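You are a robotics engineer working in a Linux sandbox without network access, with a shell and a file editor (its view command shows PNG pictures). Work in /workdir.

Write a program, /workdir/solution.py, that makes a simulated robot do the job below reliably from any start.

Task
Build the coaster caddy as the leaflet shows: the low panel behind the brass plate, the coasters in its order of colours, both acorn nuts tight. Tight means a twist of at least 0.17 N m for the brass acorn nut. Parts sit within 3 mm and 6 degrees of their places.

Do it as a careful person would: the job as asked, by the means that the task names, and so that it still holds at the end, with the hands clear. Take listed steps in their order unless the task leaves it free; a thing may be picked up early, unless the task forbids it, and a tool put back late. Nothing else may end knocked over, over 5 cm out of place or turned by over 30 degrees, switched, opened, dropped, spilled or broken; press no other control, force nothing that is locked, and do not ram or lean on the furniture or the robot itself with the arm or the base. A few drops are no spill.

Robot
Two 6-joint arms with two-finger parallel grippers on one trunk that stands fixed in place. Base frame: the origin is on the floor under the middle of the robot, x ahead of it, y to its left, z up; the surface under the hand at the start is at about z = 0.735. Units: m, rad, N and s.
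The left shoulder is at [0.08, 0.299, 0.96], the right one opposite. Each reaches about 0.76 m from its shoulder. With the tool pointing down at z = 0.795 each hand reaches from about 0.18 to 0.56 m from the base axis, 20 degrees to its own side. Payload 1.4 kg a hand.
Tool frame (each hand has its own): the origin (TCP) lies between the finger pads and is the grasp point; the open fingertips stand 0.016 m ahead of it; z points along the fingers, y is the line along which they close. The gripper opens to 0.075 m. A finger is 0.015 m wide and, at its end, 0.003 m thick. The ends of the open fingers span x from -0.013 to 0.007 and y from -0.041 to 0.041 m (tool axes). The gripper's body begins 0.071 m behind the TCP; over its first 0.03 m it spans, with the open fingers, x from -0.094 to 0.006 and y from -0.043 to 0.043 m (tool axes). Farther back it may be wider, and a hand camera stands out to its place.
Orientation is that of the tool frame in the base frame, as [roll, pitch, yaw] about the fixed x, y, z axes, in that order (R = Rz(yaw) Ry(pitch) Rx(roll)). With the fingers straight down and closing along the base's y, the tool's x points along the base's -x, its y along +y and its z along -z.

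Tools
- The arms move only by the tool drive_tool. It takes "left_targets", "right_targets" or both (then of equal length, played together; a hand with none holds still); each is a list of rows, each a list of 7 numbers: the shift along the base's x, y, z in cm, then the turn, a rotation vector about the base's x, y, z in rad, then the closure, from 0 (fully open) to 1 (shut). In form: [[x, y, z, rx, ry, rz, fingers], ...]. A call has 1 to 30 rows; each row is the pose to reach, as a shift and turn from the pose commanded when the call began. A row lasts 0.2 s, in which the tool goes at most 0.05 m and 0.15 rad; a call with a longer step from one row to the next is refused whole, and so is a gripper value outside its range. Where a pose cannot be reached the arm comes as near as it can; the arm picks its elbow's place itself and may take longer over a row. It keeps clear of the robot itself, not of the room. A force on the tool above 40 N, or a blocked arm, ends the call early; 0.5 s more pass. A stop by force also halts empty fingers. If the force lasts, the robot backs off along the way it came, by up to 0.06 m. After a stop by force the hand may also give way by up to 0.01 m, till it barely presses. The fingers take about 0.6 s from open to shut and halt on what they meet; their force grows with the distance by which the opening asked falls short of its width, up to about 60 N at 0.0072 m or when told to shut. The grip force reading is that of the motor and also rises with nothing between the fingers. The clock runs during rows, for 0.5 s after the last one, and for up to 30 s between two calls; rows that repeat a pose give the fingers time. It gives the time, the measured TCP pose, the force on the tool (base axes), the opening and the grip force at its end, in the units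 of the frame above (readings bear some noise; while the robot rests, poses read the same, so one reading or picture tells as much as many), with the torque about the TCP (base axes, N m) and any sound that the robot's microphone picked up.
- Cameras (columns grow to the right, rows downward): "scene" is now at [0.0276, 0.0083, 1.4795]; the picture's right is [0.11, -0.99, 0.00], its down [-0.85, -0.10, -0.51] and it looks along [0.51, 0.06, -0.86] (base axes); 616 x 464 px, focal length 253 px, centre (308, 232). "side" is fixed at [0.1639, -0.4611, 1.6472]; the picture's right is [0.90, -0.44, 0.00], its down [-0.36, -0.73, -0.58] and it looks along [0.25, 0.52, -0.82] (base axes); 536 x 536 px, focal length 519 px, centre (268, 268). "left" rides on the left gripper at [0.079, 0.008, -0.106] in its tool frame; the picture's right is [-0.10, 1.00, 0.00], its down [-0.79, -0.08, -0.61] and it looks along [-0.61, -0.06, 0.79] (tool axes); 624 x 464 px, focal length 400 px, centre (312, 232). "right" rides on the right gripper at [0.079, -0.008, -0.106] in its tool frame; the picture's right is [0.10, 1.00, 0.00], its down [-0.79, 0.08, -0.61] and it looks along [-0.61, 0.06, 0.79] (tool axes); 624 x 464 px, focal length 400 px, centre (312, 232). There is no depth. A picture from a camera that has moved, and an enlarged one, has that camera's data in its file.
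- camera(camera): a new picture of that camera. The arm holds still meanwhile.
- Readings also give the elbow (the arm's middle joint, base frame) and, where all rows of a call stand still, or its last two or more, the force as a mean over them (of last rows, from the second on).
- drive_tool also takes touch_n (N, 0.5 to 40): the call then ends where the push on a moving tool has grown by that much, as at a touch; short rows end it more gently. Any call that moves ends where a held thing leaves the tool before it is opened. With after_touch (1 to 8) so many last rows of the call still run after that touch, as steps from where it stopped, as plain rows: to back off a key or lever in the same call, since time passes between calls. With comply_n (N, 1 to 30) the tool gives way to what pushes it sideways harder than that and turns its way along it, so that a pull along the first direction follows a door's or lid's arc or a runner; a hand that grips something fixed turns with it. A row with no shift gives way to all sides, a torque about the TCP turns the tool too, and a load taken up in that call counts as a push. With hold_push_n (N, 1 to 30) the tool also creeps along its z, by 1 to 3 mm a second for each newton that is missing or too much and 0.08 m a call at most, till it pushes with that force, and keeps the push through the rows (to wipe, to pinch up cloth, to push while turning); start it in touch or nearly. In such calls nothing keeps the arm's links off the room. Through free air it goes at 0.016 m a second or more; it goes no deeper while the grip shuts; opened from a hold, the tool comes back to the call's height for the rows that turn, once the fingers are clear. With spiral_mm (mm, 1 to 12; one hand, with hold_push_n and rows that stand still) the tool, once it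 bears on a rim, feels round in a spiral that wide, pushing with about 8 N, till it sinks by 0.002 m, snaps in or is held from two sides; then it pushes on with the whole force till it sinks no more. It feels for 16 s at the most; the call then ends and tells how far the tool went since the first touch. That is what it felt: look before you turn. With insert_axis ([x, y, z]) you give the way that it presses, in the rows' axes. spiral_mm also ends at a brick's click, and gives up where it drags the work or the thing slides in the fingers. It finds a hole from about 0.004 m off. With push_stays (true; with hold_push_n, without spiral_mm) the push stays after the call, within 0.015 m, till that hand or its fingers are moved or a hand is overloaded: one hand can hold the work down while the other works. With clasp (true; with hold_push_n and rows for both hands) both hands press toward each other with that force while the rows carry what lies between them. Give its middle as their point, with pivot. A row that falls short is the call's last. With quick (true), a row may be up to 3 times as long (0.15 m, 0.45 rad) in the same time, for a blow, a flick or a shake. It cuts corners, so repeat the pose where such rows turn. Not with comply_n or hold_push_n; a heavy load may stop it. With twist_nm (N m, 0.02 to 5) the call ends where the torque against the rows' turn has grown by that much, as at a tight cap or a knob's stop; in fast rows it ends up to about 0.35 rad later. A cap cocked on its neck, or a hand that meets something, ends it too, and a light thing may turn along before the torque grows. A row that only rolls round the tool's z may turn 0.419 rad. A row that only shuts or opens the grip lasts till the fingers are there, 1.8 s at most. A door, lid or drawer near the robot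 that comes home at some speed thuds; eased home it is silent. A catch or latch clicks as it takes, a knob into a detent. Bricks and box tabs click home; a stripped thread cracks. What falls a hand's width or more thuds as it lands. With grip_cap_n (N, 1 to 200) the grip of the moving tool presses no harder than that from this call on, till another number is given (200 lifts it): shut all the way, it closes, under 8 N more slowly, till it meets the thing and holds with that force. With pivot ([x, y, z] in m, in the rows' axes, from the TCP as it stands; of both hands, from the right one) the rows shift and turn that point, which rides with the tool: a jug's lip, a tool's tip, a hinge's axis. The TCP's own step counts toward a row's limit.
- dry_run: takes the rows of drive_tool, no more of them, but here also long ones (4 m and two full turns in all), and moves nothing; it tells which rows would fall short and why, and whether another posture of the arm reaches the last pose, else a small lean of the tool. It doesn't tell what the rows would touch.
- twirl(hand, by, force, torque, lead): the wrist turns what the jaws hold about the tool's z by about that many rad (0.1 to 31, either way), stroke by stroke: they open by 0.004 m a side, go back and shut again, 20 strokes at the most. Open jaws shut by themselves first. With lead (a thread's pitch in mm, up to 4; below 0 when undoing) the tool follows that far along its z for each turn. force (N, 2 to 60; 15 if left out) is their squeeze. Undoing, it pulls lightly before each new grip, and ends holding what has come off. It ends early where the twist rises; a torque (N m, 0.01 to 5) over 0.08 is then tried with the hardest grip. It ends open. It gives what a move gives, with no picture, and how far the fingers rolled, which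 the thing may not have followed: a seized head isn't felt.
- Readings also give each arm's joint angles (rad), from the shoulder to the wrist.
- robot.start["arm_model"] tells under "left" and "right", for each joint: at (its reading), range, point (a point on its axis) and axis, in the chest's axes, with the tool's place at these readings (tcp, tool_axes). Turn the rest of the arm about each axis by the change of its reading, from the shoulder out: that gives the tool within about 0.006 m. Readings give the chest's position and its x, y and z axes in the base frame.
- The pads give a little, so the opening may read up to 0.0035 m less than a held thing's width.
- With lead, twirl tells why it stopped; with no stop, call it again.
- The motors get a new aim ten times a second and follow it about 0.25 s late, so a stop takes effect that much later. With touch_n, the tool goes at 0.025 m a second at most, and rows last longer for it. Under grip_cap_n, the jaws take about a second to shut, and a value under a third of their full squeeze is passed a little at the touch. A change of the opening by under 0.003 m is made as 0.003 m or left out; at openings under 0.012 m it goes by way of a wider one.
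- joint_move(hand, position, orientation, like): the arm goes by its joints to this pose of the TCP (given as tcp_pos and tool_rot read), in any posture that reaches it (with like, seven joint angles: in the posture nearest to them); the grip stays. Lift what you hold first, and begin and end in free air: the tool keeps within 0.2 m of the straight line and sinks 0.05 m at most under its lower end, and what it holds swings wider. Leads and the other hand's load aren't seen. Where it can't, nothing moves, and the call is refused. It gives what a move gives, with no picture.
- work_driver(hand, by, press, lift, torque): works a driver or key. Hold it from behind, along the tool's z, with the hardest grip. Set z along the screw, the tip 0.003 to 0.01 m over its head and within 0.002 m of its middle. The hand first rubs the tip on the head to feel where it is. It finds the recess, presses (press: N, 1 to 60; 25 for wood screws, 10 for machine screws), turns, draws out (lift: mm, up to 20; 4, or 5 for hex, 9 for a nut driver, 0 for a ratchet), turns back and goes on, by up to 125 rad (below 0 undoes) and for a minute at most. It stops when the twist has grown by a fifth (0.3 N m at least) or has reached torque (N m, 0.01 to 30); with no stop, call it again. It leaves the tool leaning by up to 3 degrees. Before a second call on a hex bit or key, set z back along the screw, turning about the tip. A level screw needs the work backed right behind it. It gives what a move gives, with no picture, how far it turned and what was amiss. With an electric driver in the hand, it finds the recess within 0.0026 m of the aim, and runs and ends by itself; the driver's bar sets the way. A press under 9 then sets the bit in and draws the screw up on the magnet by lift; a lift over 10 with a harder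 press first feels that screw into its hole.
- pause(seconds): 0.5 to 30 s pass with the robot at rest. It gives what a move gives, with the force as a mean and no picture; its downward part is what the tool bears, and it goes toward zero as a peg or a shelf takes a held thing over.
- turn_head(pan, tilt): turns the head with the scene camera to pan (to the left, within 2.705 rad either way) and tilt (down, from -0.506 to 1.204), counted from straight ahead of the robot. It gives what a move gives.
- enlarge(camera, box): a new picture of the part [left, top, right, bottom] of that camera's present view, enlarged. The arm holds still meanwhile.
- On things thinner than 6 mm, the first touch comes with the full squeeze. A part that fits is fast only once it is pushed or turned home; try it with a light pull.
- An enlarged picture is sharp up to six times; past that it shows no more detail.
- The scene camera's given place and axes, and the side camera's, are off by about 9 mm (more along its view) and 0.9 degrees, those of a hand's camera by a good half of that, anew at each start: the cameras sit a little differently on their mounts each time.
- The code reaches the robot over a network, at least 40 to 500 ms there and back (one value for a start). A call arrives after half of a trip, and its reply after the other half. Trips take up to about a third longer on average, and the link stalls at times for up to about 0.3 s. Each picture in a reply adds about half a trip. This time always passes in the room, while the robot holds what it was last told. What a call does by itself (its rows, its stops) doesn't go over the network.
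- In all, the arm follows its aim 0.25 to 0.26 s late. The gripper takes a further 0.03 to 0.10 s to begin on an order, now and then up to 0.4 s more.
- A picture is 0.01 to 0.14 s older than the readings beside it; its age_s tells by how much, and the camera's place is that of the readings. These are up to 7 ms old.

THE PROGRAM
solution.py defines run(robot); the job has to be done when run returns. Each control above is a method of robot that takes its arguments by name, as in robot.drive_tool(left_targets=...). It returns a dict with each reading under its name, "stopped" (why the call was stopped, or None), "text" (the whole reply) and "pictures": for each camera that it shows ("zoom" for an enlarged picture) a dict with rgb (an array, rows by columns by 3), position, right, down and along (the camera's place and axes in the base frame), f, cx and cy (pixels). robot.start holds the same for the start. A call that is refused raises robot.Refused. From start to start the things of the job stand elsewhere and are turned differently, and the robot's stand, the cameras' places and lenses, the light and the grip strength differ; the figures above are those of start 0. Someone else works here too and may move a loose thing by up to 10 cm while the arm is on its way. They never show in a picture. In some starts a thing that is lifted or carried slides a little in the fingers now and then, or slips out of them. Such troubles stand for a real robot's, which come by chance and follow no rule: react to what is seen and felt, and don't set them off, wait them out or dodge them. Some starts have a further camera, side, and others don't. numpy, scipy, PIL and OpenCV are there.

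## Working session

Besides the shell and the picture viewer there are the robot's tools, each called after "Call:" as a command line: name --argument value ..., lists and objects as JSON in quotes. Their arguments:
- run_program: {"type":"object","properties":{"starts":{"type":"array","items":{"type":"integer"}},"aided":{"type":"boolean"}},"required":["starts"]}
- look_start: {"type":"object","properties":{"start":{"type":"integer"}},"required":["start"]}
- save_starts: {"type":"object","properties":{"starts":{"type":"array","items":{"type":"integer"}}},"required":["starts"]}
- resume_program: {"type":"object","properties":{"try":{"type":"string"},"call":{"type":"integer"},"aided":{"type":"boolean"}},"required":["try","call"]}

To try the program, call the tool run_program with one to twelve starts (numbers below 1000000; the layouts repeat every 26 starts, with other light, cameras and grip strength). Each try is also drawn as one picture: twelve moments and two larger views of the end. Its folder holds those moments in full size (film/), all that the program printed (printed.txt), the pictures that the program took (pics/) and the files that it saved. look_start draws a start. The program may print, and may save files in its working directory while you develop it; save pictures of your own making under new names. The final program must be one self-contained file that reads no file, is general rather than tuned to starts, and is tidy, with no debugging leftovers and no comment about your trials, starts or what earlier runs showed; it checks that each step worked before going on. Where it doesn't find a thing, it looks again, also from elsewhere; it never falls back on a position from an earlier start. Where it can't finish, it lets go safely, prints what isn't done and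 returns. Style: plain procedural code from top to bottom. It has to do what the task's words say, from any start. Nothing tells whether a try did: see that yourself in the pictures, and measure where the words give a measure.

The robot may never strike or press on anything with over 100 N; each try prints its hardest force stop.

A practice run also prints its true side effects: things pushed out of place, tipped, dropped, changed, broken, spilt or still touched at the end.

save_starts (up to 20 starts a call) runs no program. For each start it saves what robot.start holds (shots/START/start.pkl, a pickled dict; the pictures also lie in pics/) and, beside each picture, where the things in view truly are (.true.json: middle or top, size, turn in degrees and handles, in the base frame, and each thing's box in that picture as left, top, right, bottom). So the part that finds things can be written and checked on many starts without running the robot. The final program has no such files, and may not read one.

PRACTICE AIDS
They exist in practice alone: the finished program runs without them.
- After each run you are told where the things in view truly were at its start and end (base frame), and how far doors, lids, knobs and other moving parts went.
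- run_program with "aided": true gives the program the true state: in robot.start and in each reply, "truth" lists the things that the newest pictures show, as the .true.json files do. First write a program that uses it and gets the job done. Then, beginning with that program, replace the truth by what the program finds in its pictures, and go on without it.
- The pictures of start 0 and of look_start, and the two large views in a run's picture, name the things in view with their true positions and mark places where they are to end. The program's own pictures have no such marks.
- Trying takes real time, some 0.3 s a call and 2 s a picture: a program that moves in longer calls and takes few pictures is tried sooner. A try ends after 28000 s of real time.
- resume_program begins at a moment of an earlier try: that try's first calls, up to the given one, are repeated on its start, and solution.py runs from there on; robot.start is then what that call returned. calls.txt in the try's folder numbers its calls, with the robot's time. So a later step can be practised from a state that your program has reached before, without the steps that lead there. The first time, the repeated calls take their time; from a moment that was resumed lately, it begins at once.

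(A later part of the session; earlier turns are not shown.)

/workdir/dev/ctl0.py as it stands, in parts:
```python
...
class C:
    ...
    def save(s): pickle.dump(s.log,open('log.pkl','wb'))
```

```bash
cd /workdir; cmp solution.py old/src039 2>&1 | head -2; ls -d runs/040_start*; for d in runs/040_start*; do echo "$d calls=$(wc -l < $d/calls.txt) pause=$(grep -c pause $d/calls.txt) twirl=$(grep -c twirl $d/calls.txt)"; cat $d/printed.txt | head -20; done; head -30 runs/040_start142/calls.txt; ls runs/040_start142
```

```text
cmp: old/src039: Is a directory
runs/040_start134
runs/040_start135
runs/040_start136
runs/040_start137
runs/040_start138
runs/040_start139
runs/040_start140
runs/040_start141
runs/040_start142
runs/040_start143
runs/040_start144
runs/040_start145
runs/040_start134 calls=684 pause=0 twirl=0
The right nut is down on the handle and took a twist of 0.34 N m.
The left nut is down on the handle and took a twist of 0.33 N m.
The caddy is built and both nuts are tight.
runs/040_start135 calls=679 pause=0 twirl=0
The right nut is down on the handle and took a twist of 0.34 N m.
The left nut is down on the handle and took a twist of 0.37 N m.
The caddy is built and both nuts are tight.
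runs/040_start136 calls=662 pause=0 twirl=0
The right nut is down on the handle and took a twist of 0.41 N m.
The left nut is down on the handle and took a twist of 0.39 N m.
The caddy is built and both nuts are tight.
runs/040_start137 calls=707 pause=0 twirl=0
The right nut is down on the handle and took a twist of 0.37 N m.
The left nut is down on the handle and took a twist of 0.38 N m.
The caddy is built and both nuts are tight.
runs/040_start138 calls=658 pause=0 twirl=0
The right nut is down on the handle and took a twist of 0.34 N m.
The left nut is down on the handle and took a twist of 0.41 N m.
The caddy is built and both nuts are tight.
runs/040_start139 calls=661 pause=0 twirl=0
The right nut is down on the handle and took a twist of 0.37 N m.
The left nut is down on the handle and took a twist of 0.39 N m.
The caddy is built and both nuts are tight.
runs/040_start140 calls=715 pause=0 twirl=0
The right nut is down on the handle and took a twist of 0.35 N m.
The left nut is down on the handle and took a twist of 0.39 N m.
The caddy is built and both nuts are tight.
runs/040_start141 calls=669 pause=1 twirl=0
The right nut is down on the handle and took a twist of 0.33 N m.
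The left nut is down on the handle and took a twist of 0.39 N m.
The caddy is built and both nuts are tight.
runs/040_start142 calls=784 pause=0 twirl=0
The right nut is down on the handle and took a twist of 0.35 N m.
The left nut is down on the handle and took a twist of 0.35 N m.
The caddy is built and both nuts are tight.
runs/040_start143 calls=761 pause=1 twirl=0
The right nut is down on the handle and took a twist of 0.38 N m.
The left nut is down on the handle and took a twist of 0.36 N m.
The caddy is built and both nuts are tight.
runs/040_start144 calls=684 pause=0 twirl=0
The right nut is down on the handle and took a twist of 0.34 N m.
The left nut is down on the handle and took a twist of 0.36 N m.
The caddy is built and both nuts are tight.
runs/040_start145 calls=652 pause=0 twirl=0
The right nut is down on the handle and took a twist of 0.33 N m.
The left nut is down on the handle and took a twist of 0.35 N m.
The caddy is built and both nuts are tight.
1 1.7 s drive_tool
2 3.4 s drive_tool
3 4.6 s turn_head
4 4.7 s camera
5 5.2 s enlarge
6 5.8 s enlarge
7 11.0 s drive_tool
8 11.1 s camera
9 16.0 s drive_tool
10 16.1 s camera
11 20.7 s drive_tool
12 20.8 s camera
13 28.8 s drive_tool
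14 29.6 s drive_tool
15 29.7 s camera
16 34.2 s drive_tool
17 34.3 s camera
18 36.7 s drive_tool
19 36.8 s camera
20 42.5 s drive_tool
21 45.6 s drive_tool
22 45.7 s camera
23 50.5 s drive_tool
24 50.6 s camera
25 55.1 s drive_tool
26 55.3 s camera
27 63.3 s drive_tool
28 64.2 s drive_tool
29 64.3 s camera
30 67.5 s drive_tool
calls.txt
film
film.png
pics
printed.txt
solution.py
```

```bash
cd /workdir; cmp solution.py runs/040_start142/solution.py && echo same; for s in 141 143; do echo == $s; grep -n -B14 -A22 pause runs/040_start$s/calls.txt; done; grep -n "pause" solution.py
```

```text
same
== 141
137-137 260.2 s enlarge
138-138 261.6 s drive_tool
139-139 263.1 s drive_tool
140-140 264.6 s drive_tool
141-141 265.8 s drive_tool
142-142 267.6 s drive_tool
143-143 275.2 s drive_tool
144-144 281.5 s drive_tool
145-145 281.6 s camera
146-146 281.8 s enlarge
147-147 284.0 s drive_tool
148-148 285.8 s drive_tool
149-149 287.3 s drive_tool
150-150 289.2 s drive_tool
151:151 290.9 s pause
152-152 292.7 s drive_tool
153-153 298.6 s drive_tool
154-154 298.8 s enlarge
155-155 334.9 s drive_tool
156-156 335.1 s camera
157-157 335.3 s enlarge
158-158 338.1 s drive_tool
159-159 339.7 s drive_tool
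160-160 340.8 s drive_tool
161-161 346.8 s drive_tool
162-162 349.5 s drive_tool
163-163 352.4 s drive_tool
164-164 358.4 s drive_tool
165-165 358.5 s camera
166-166 358.8 s camera
167-167 359.0 s enlarge
168-168 364.4 s drive_tool
169-169 364.5 s camera
170-170 364.7 s camera
171-171 364.9 s enlarge
172-172 367.4 s drive_tool
173-173 368.9 s drive_tool
== 143
253-253 429.3 s drive_tool
254-254 430.9 s drive_tool
255-255 430.9 s camera
256-256 431.1 s camera
257-257 431.1 s enlarge
258-258 435.3 s drive_tool
259-259 439.6 s drive_tool
260-260 439.7 s camera
261-261 439.8 s enlarge
262-262 441.6 s drive_tool
263-263 443.1 s drive_tool
264-264 444.1 s drive_tool
265-265 445.5 s drive_tool
266-266 448.1 s drive_tool
267:267 449.7 s pause
268-268 451.2 s drive_tool
269-269 456.3 s drive_tool
270-270 456.4 s enlarge
271-271 485.5 s enlarge
272-272 515.0 s enlarge
273-273 549.0 s drive_tool
274-274 549.0 s camera
275-275 582.6 s drive_tool
276-276 589.4 s drive_tool
277-277 591.2 s drive_tool
278-278 591.2 s camera
279-279 591.3 s enlarge
280-280 599.1 s drive_tool
281-281 600.7 s drive_tool
282-282 600.8 s enlarge
283-283 630.8 s enlarge
284-284 659.9 s enlarge
285-285 693.1 s drive_tool
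286-286 693.2 s camera
287-287 725.6 s drive_tool
288-288 725.7 s camera
289-289 725.8 s enlarge
768:            take_readings(cell, cell.robot.pause(seconds=1))
```

View /workdir/runs/040_start143/film.png

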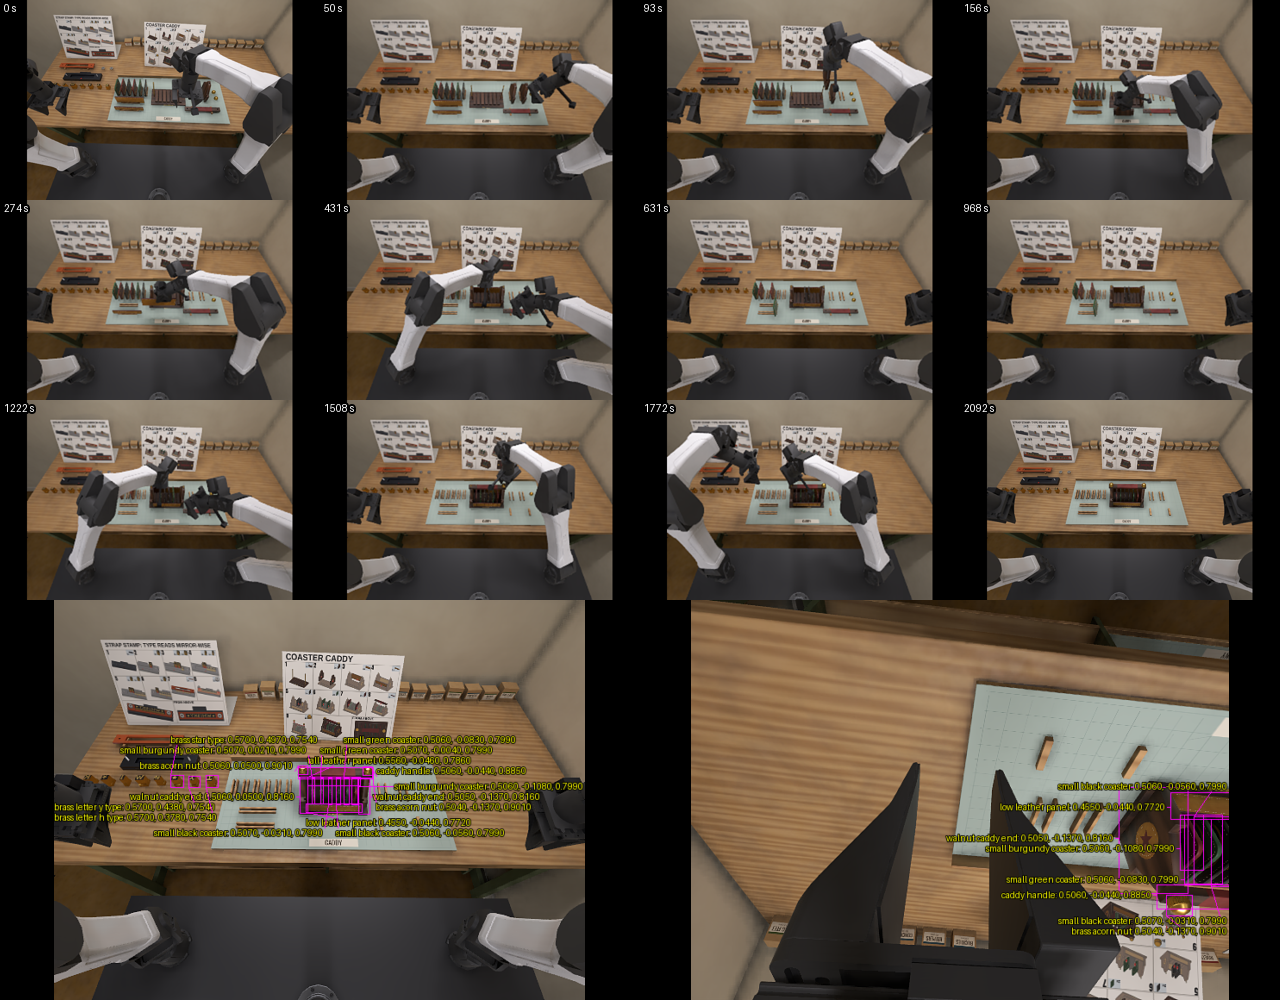

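View /workdir/runs/040_start142/film.png

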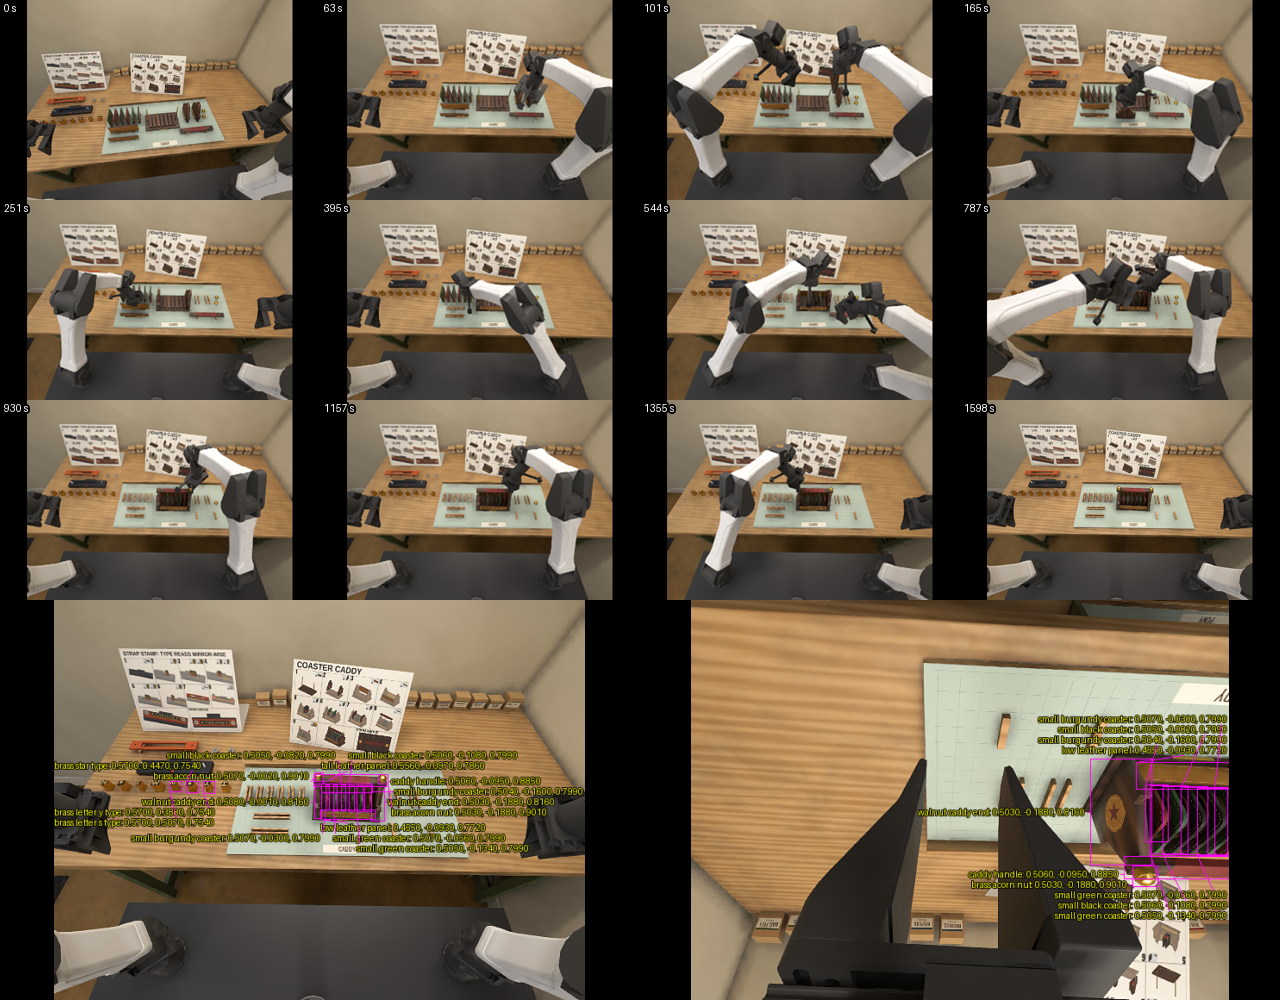

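View /workdir/runs/040_start141/film.png

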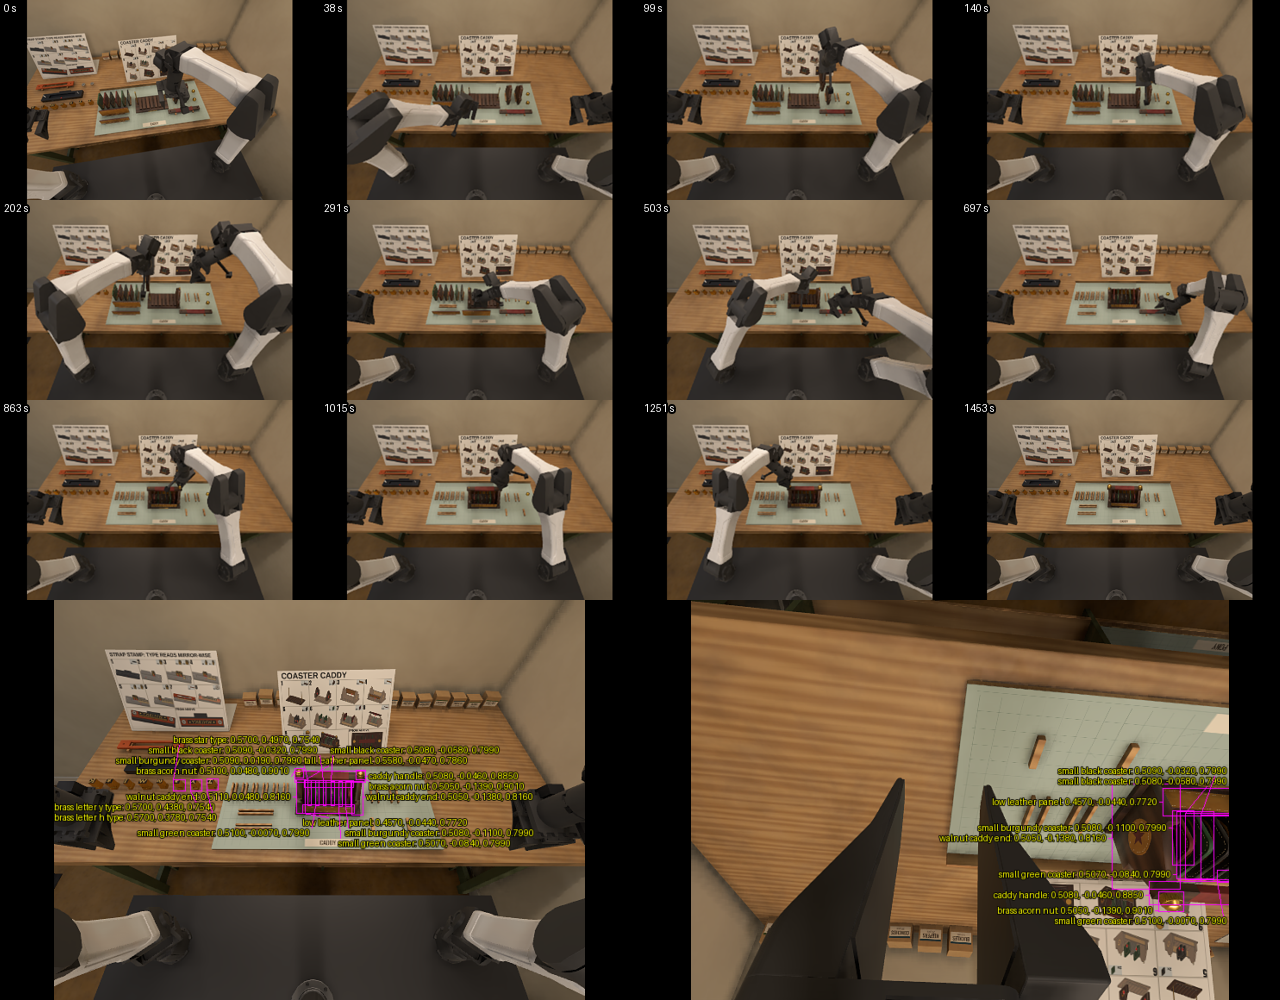

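```bash
cd /workdir; sed -n 750,790p solution.py; ls runs/040_start143/pics | grep -v json | awk -F_ '$1>=258 && $1<=345' | tr '\n' ' '; echo; ls runs/040_start141/pics | grep -v json | awk -F_ '$1>=135 && $1<=175' | tr '\n' ' '; echo; ls runs/040_start143/film
for d in runs/040_start*; do echo "$d long-gaps:" $(awk '{t=$2; if (t-p>25) printf "%s@%d ", $1, t; p=t}' $d/calls.txt); done
```

```text
def drive(cell, arm, targets, touching=False, **options):
    """Sends the tool through poses as the robot reads them. Tells whether it got to the last one.

    The next move counts from where the tool came to rest, which makes up for sag and friction.
    After a move that ends touching something, it counts from where the tool was sent.
    """
    for first in range(0, len(targets), 30):
        some = targets[first:first + 30]
        reply = cell.robot.drive_tool(**{arm.name + "_targets": rows_for(arm, some)}, **options)
        short = reply["stopped"] or "out of reach" in reply["text"]
        for T in some[:-1]:
            passed = solve_joints(arm.side, inverse(arm.shoulder) @ T)
            if not short and passed is not None and np.linalg.norm(T[:3, 3] - some[-1][:3, 3]) > 5:
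                follow(arm, passed)
        take_readings(cell, reply)
        arm.command = arm.read if short or not touching and first + 30 >= len(targets) else some[-1]
        if short and arm.load:
            take_readings(cell, cell.robot.pause(seconds=1))
        if any(holder.load and holder.gap < 2 for holder in cell.arms):
            raise Slipped
        if short:
            return False
    return True


# ---------------------------------------------------------------- clearance and routes

BODY_SPHERES = np.array(
    [(x, y, -87, 19) for x in (-80, -56, -32, -8) for y in (-33, -11, 11, 33)]
    + [(-44, 0, z, 36) for z in (-125, -155, -185)]
    + [(83, 0, -116, 21), (55, 0, -125, 12), (35, 0, -128, 12), (12, 0, -132, 14)], float)
TRAVEL_ROOM, ARM_ROOM = 12.0, 70.0


def surroundings():
    """Space to keep out of: the leaflet behind the mat, the neighbours beside it, the table."""
    return new_thing("surroundings", shape([], plain=[
        box((185, 500), (-900, 900), (-50, 330), UNKNOWN), box((-200, 185), (400, 900), (-50, 80), UNKNOWN),
        box((-260, 185), (-900, 900), (-80, -9), UNKNOWN)]))

264_left.png 265_right.png 266_zoom.png 269_left.png 270_zoom.png 278_left.png 279_right.png 280_zoom.png 282_left.png 283_right.png 284_zoom.png 292_left.png 293_right.png 294_zoom.png 297_left.png 298_zoom.png 308_zoom.png 309_zoom.png 311_zoom.png 315_left.png 320_right.png 321_zoom.png 324_zoom.png 325_zoom.png 327_zoom.png 330_left.png 332_left.png 333_zoom.png 336_zoom.png 337_zoom.png 338_zoom.png 341_left.png 343_left.png 344_zoom.png 
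143_left.png 144_right.png 145_zoom.png 150_left.png 151_right.png 152_zoom.png 156_left.png 157_zoom.png 165_left.png 166_zoom.png 175_right.png 
00_0s.png
01_50s.png
02_93s.png
03_156s.png
04_274s.png
05_431s.png
06_631s.png
07_968s.png
08_1222s.png
09_1508s.png
10_1772s.png
11_2092s.png
runs/040_start134 long-gaps:
runs/040_start135 long-gaps:
runs/040_start136 long-gaps:
runs/040_start137 long-gaps:
runs/040_start138 long-gaps:
runs/040_start139 long-gaps:
runs/040_start140 long-gaps:
runs/040_start141 long-gaps: 155@334
runs/040_start142 long-gaps:
runs/040_start143 long-gaps: 271@485 272@515 273@549 275@582 283@630 284@659 285@693 287@725 292@762 293@792 294@825 301@864 302@895 303@928 310@968 311@998 312@1031 319@1072 320@1102 321@1135
runs/040_start144 long-gaps:
runs/040_start145 long-gaps:
```

```bash
cd /workdir; python3 - <<'E'
from PIL import Image, ImageDraw
import glob,os
def sheet(files,out,cols=4,w=420,h=320):
    rows=(len(files)+cols-1)//cols
    S=Image.new('RGB',(cols*w,rows*h))
    for i,f in enumerate(files):
        im=Image.open(f).convert('RGB'); im.thumbnail((w,h))
        d=ImageDraw.Draw(im); d.rectangle((0,0,110,12),fill=0); d.text((1,1),os.path.basename(f))
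        S.paste(im,((i%cols)*w,(i//cols)*h))
    S.save(out)
def pick(d,a,b,kinds=('zoom',)):
    return [f for f in sorted(glob.glob(d+'/pics/*.png'),key=lambda f:int(os.path.basename(f).split('_')[0])) if a<=int(os.path.basename(f).split('_')[0])<=b and any(k in f for k in kinds)]
z=pick('runs/040_start143',290,420)
print(len(z)); sheet(z[:20],'/tmp/chk143.png')
z=pick('runs/040_start141',145,215,('zoom','right'))
print(len(z)); sheet(z[:16],'/tmp/chk141.png')
E
```

```text
32
16
```

View /tmp/chk143.png

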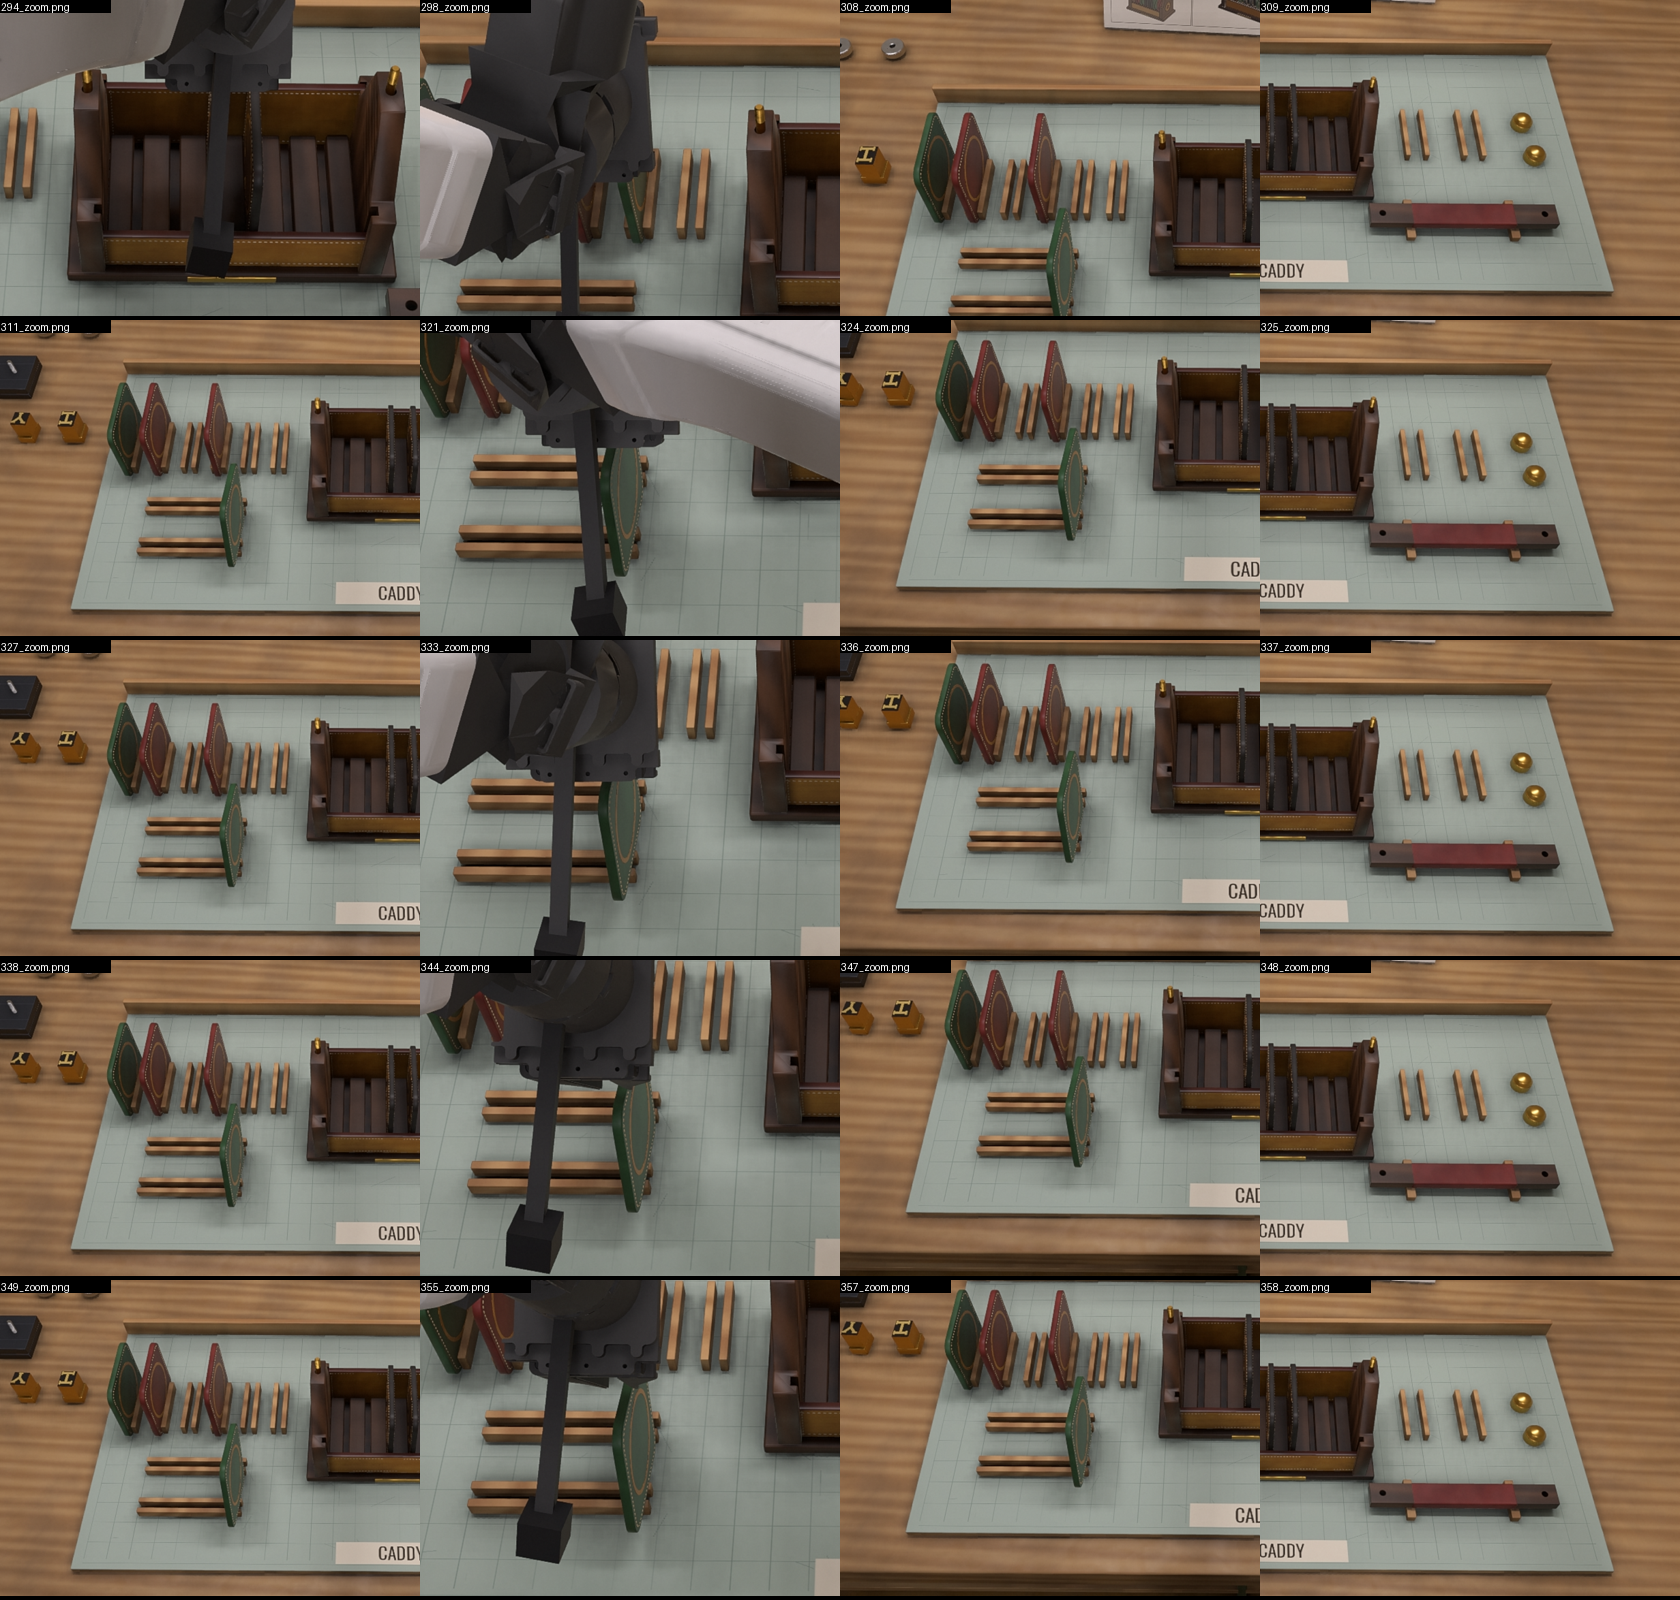

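View /tmp/chk141.png

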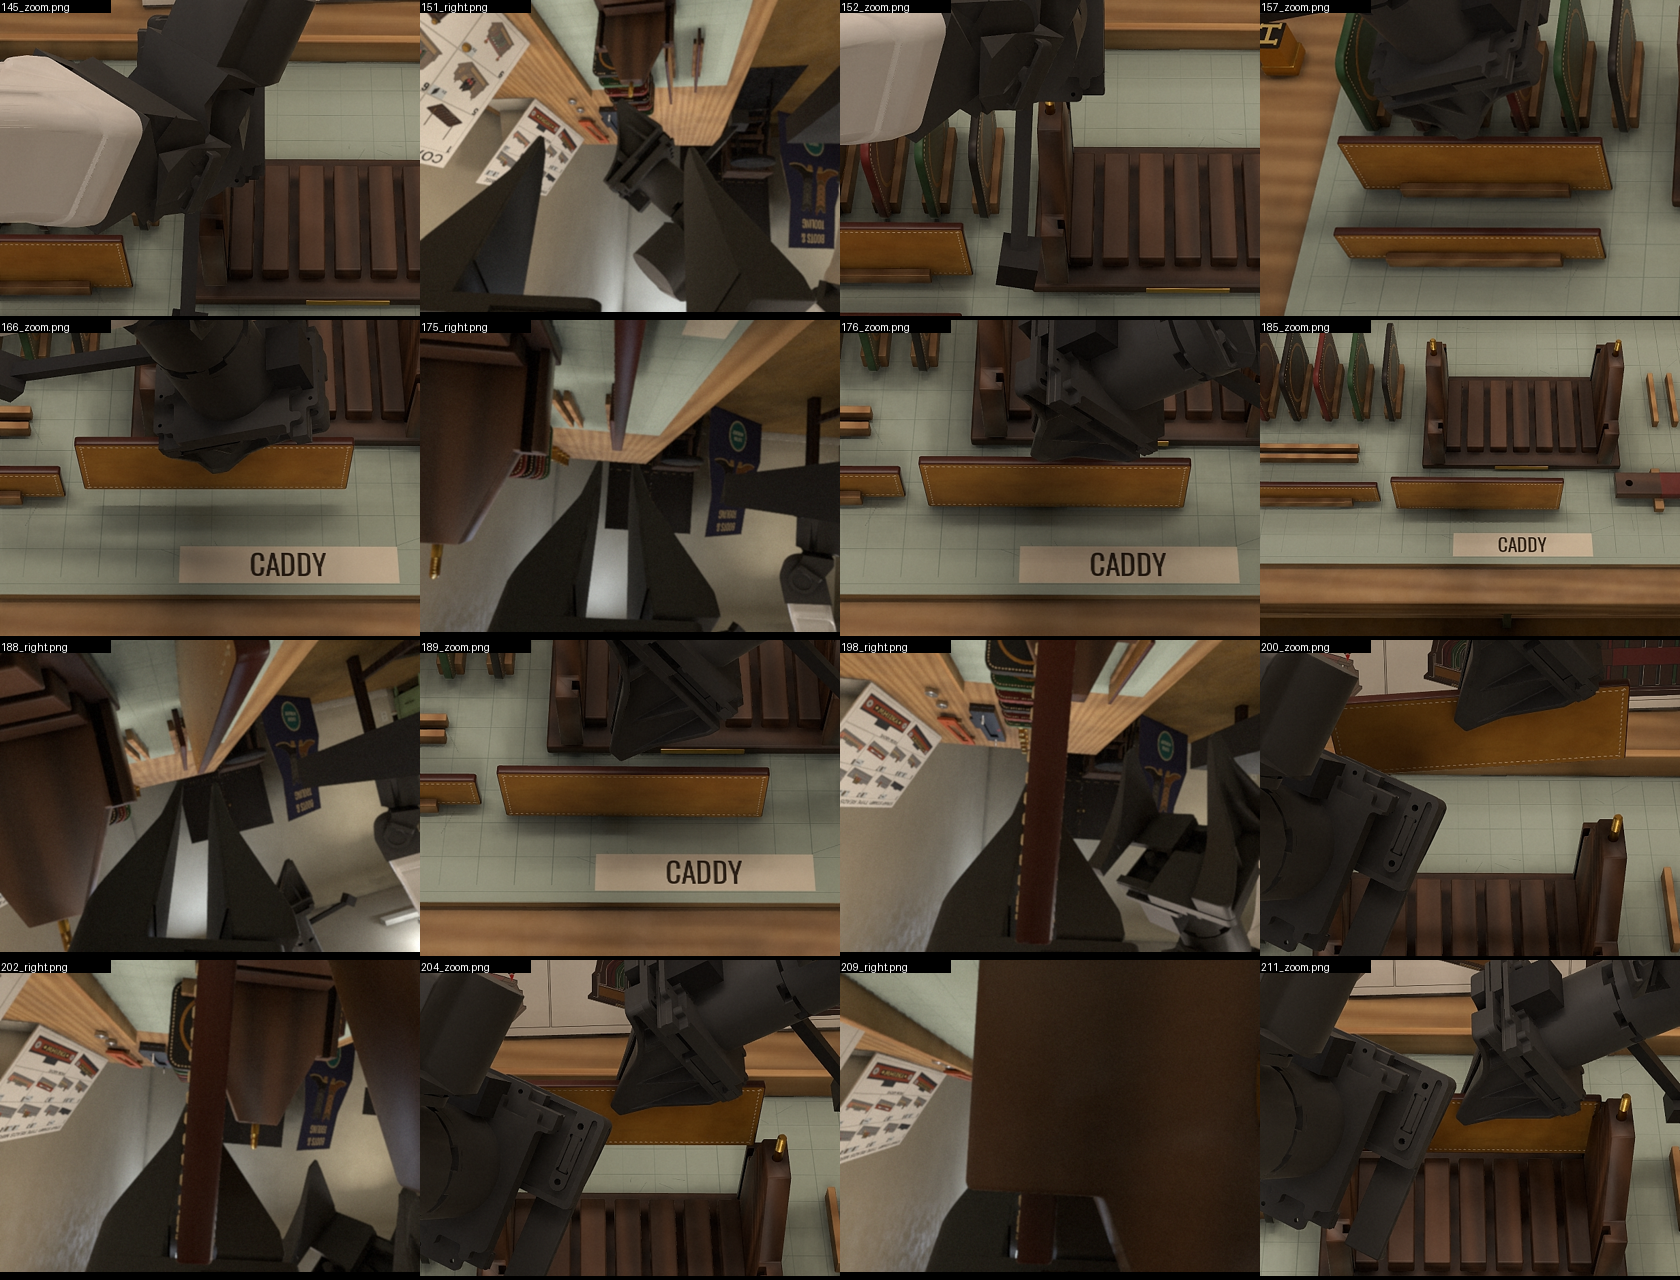

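```bash
cd /workdir; python3 - <<'E'
from PIL import Image, ImageDraw
import glob,os
def sheet(files,out,cols=12,w=165,h=125):
    rows=(len(files)+cols-1)//cols
    S=Image.new('RGB',(cols*w,rows*h))
    for i,f in enumerate(files):
        im=Image.open(f).convert('RGB'); im.thumbnail((w,h))
        d=ImageDraw.Draw(im); d.rectangle((0,0,22,11),fill=0); d.text((1,0),os.path.basename(f).split('_')[0])
        S.paste(im,((i%cols)*w,(i//cols)*h))
    S.save(out)
for s in (142,140,137):
    z=[f for f in sorted(glob.glob(f'runs/040_start{s}/pics/*zoom.png'),key=lambda f:int(os.path.basename(f).split('_')[0]))]
    print(s,len(z)); sheet(z,f'/tmp/chk{s}.png')
E
```

```text
142 80
140 77
137 77
```

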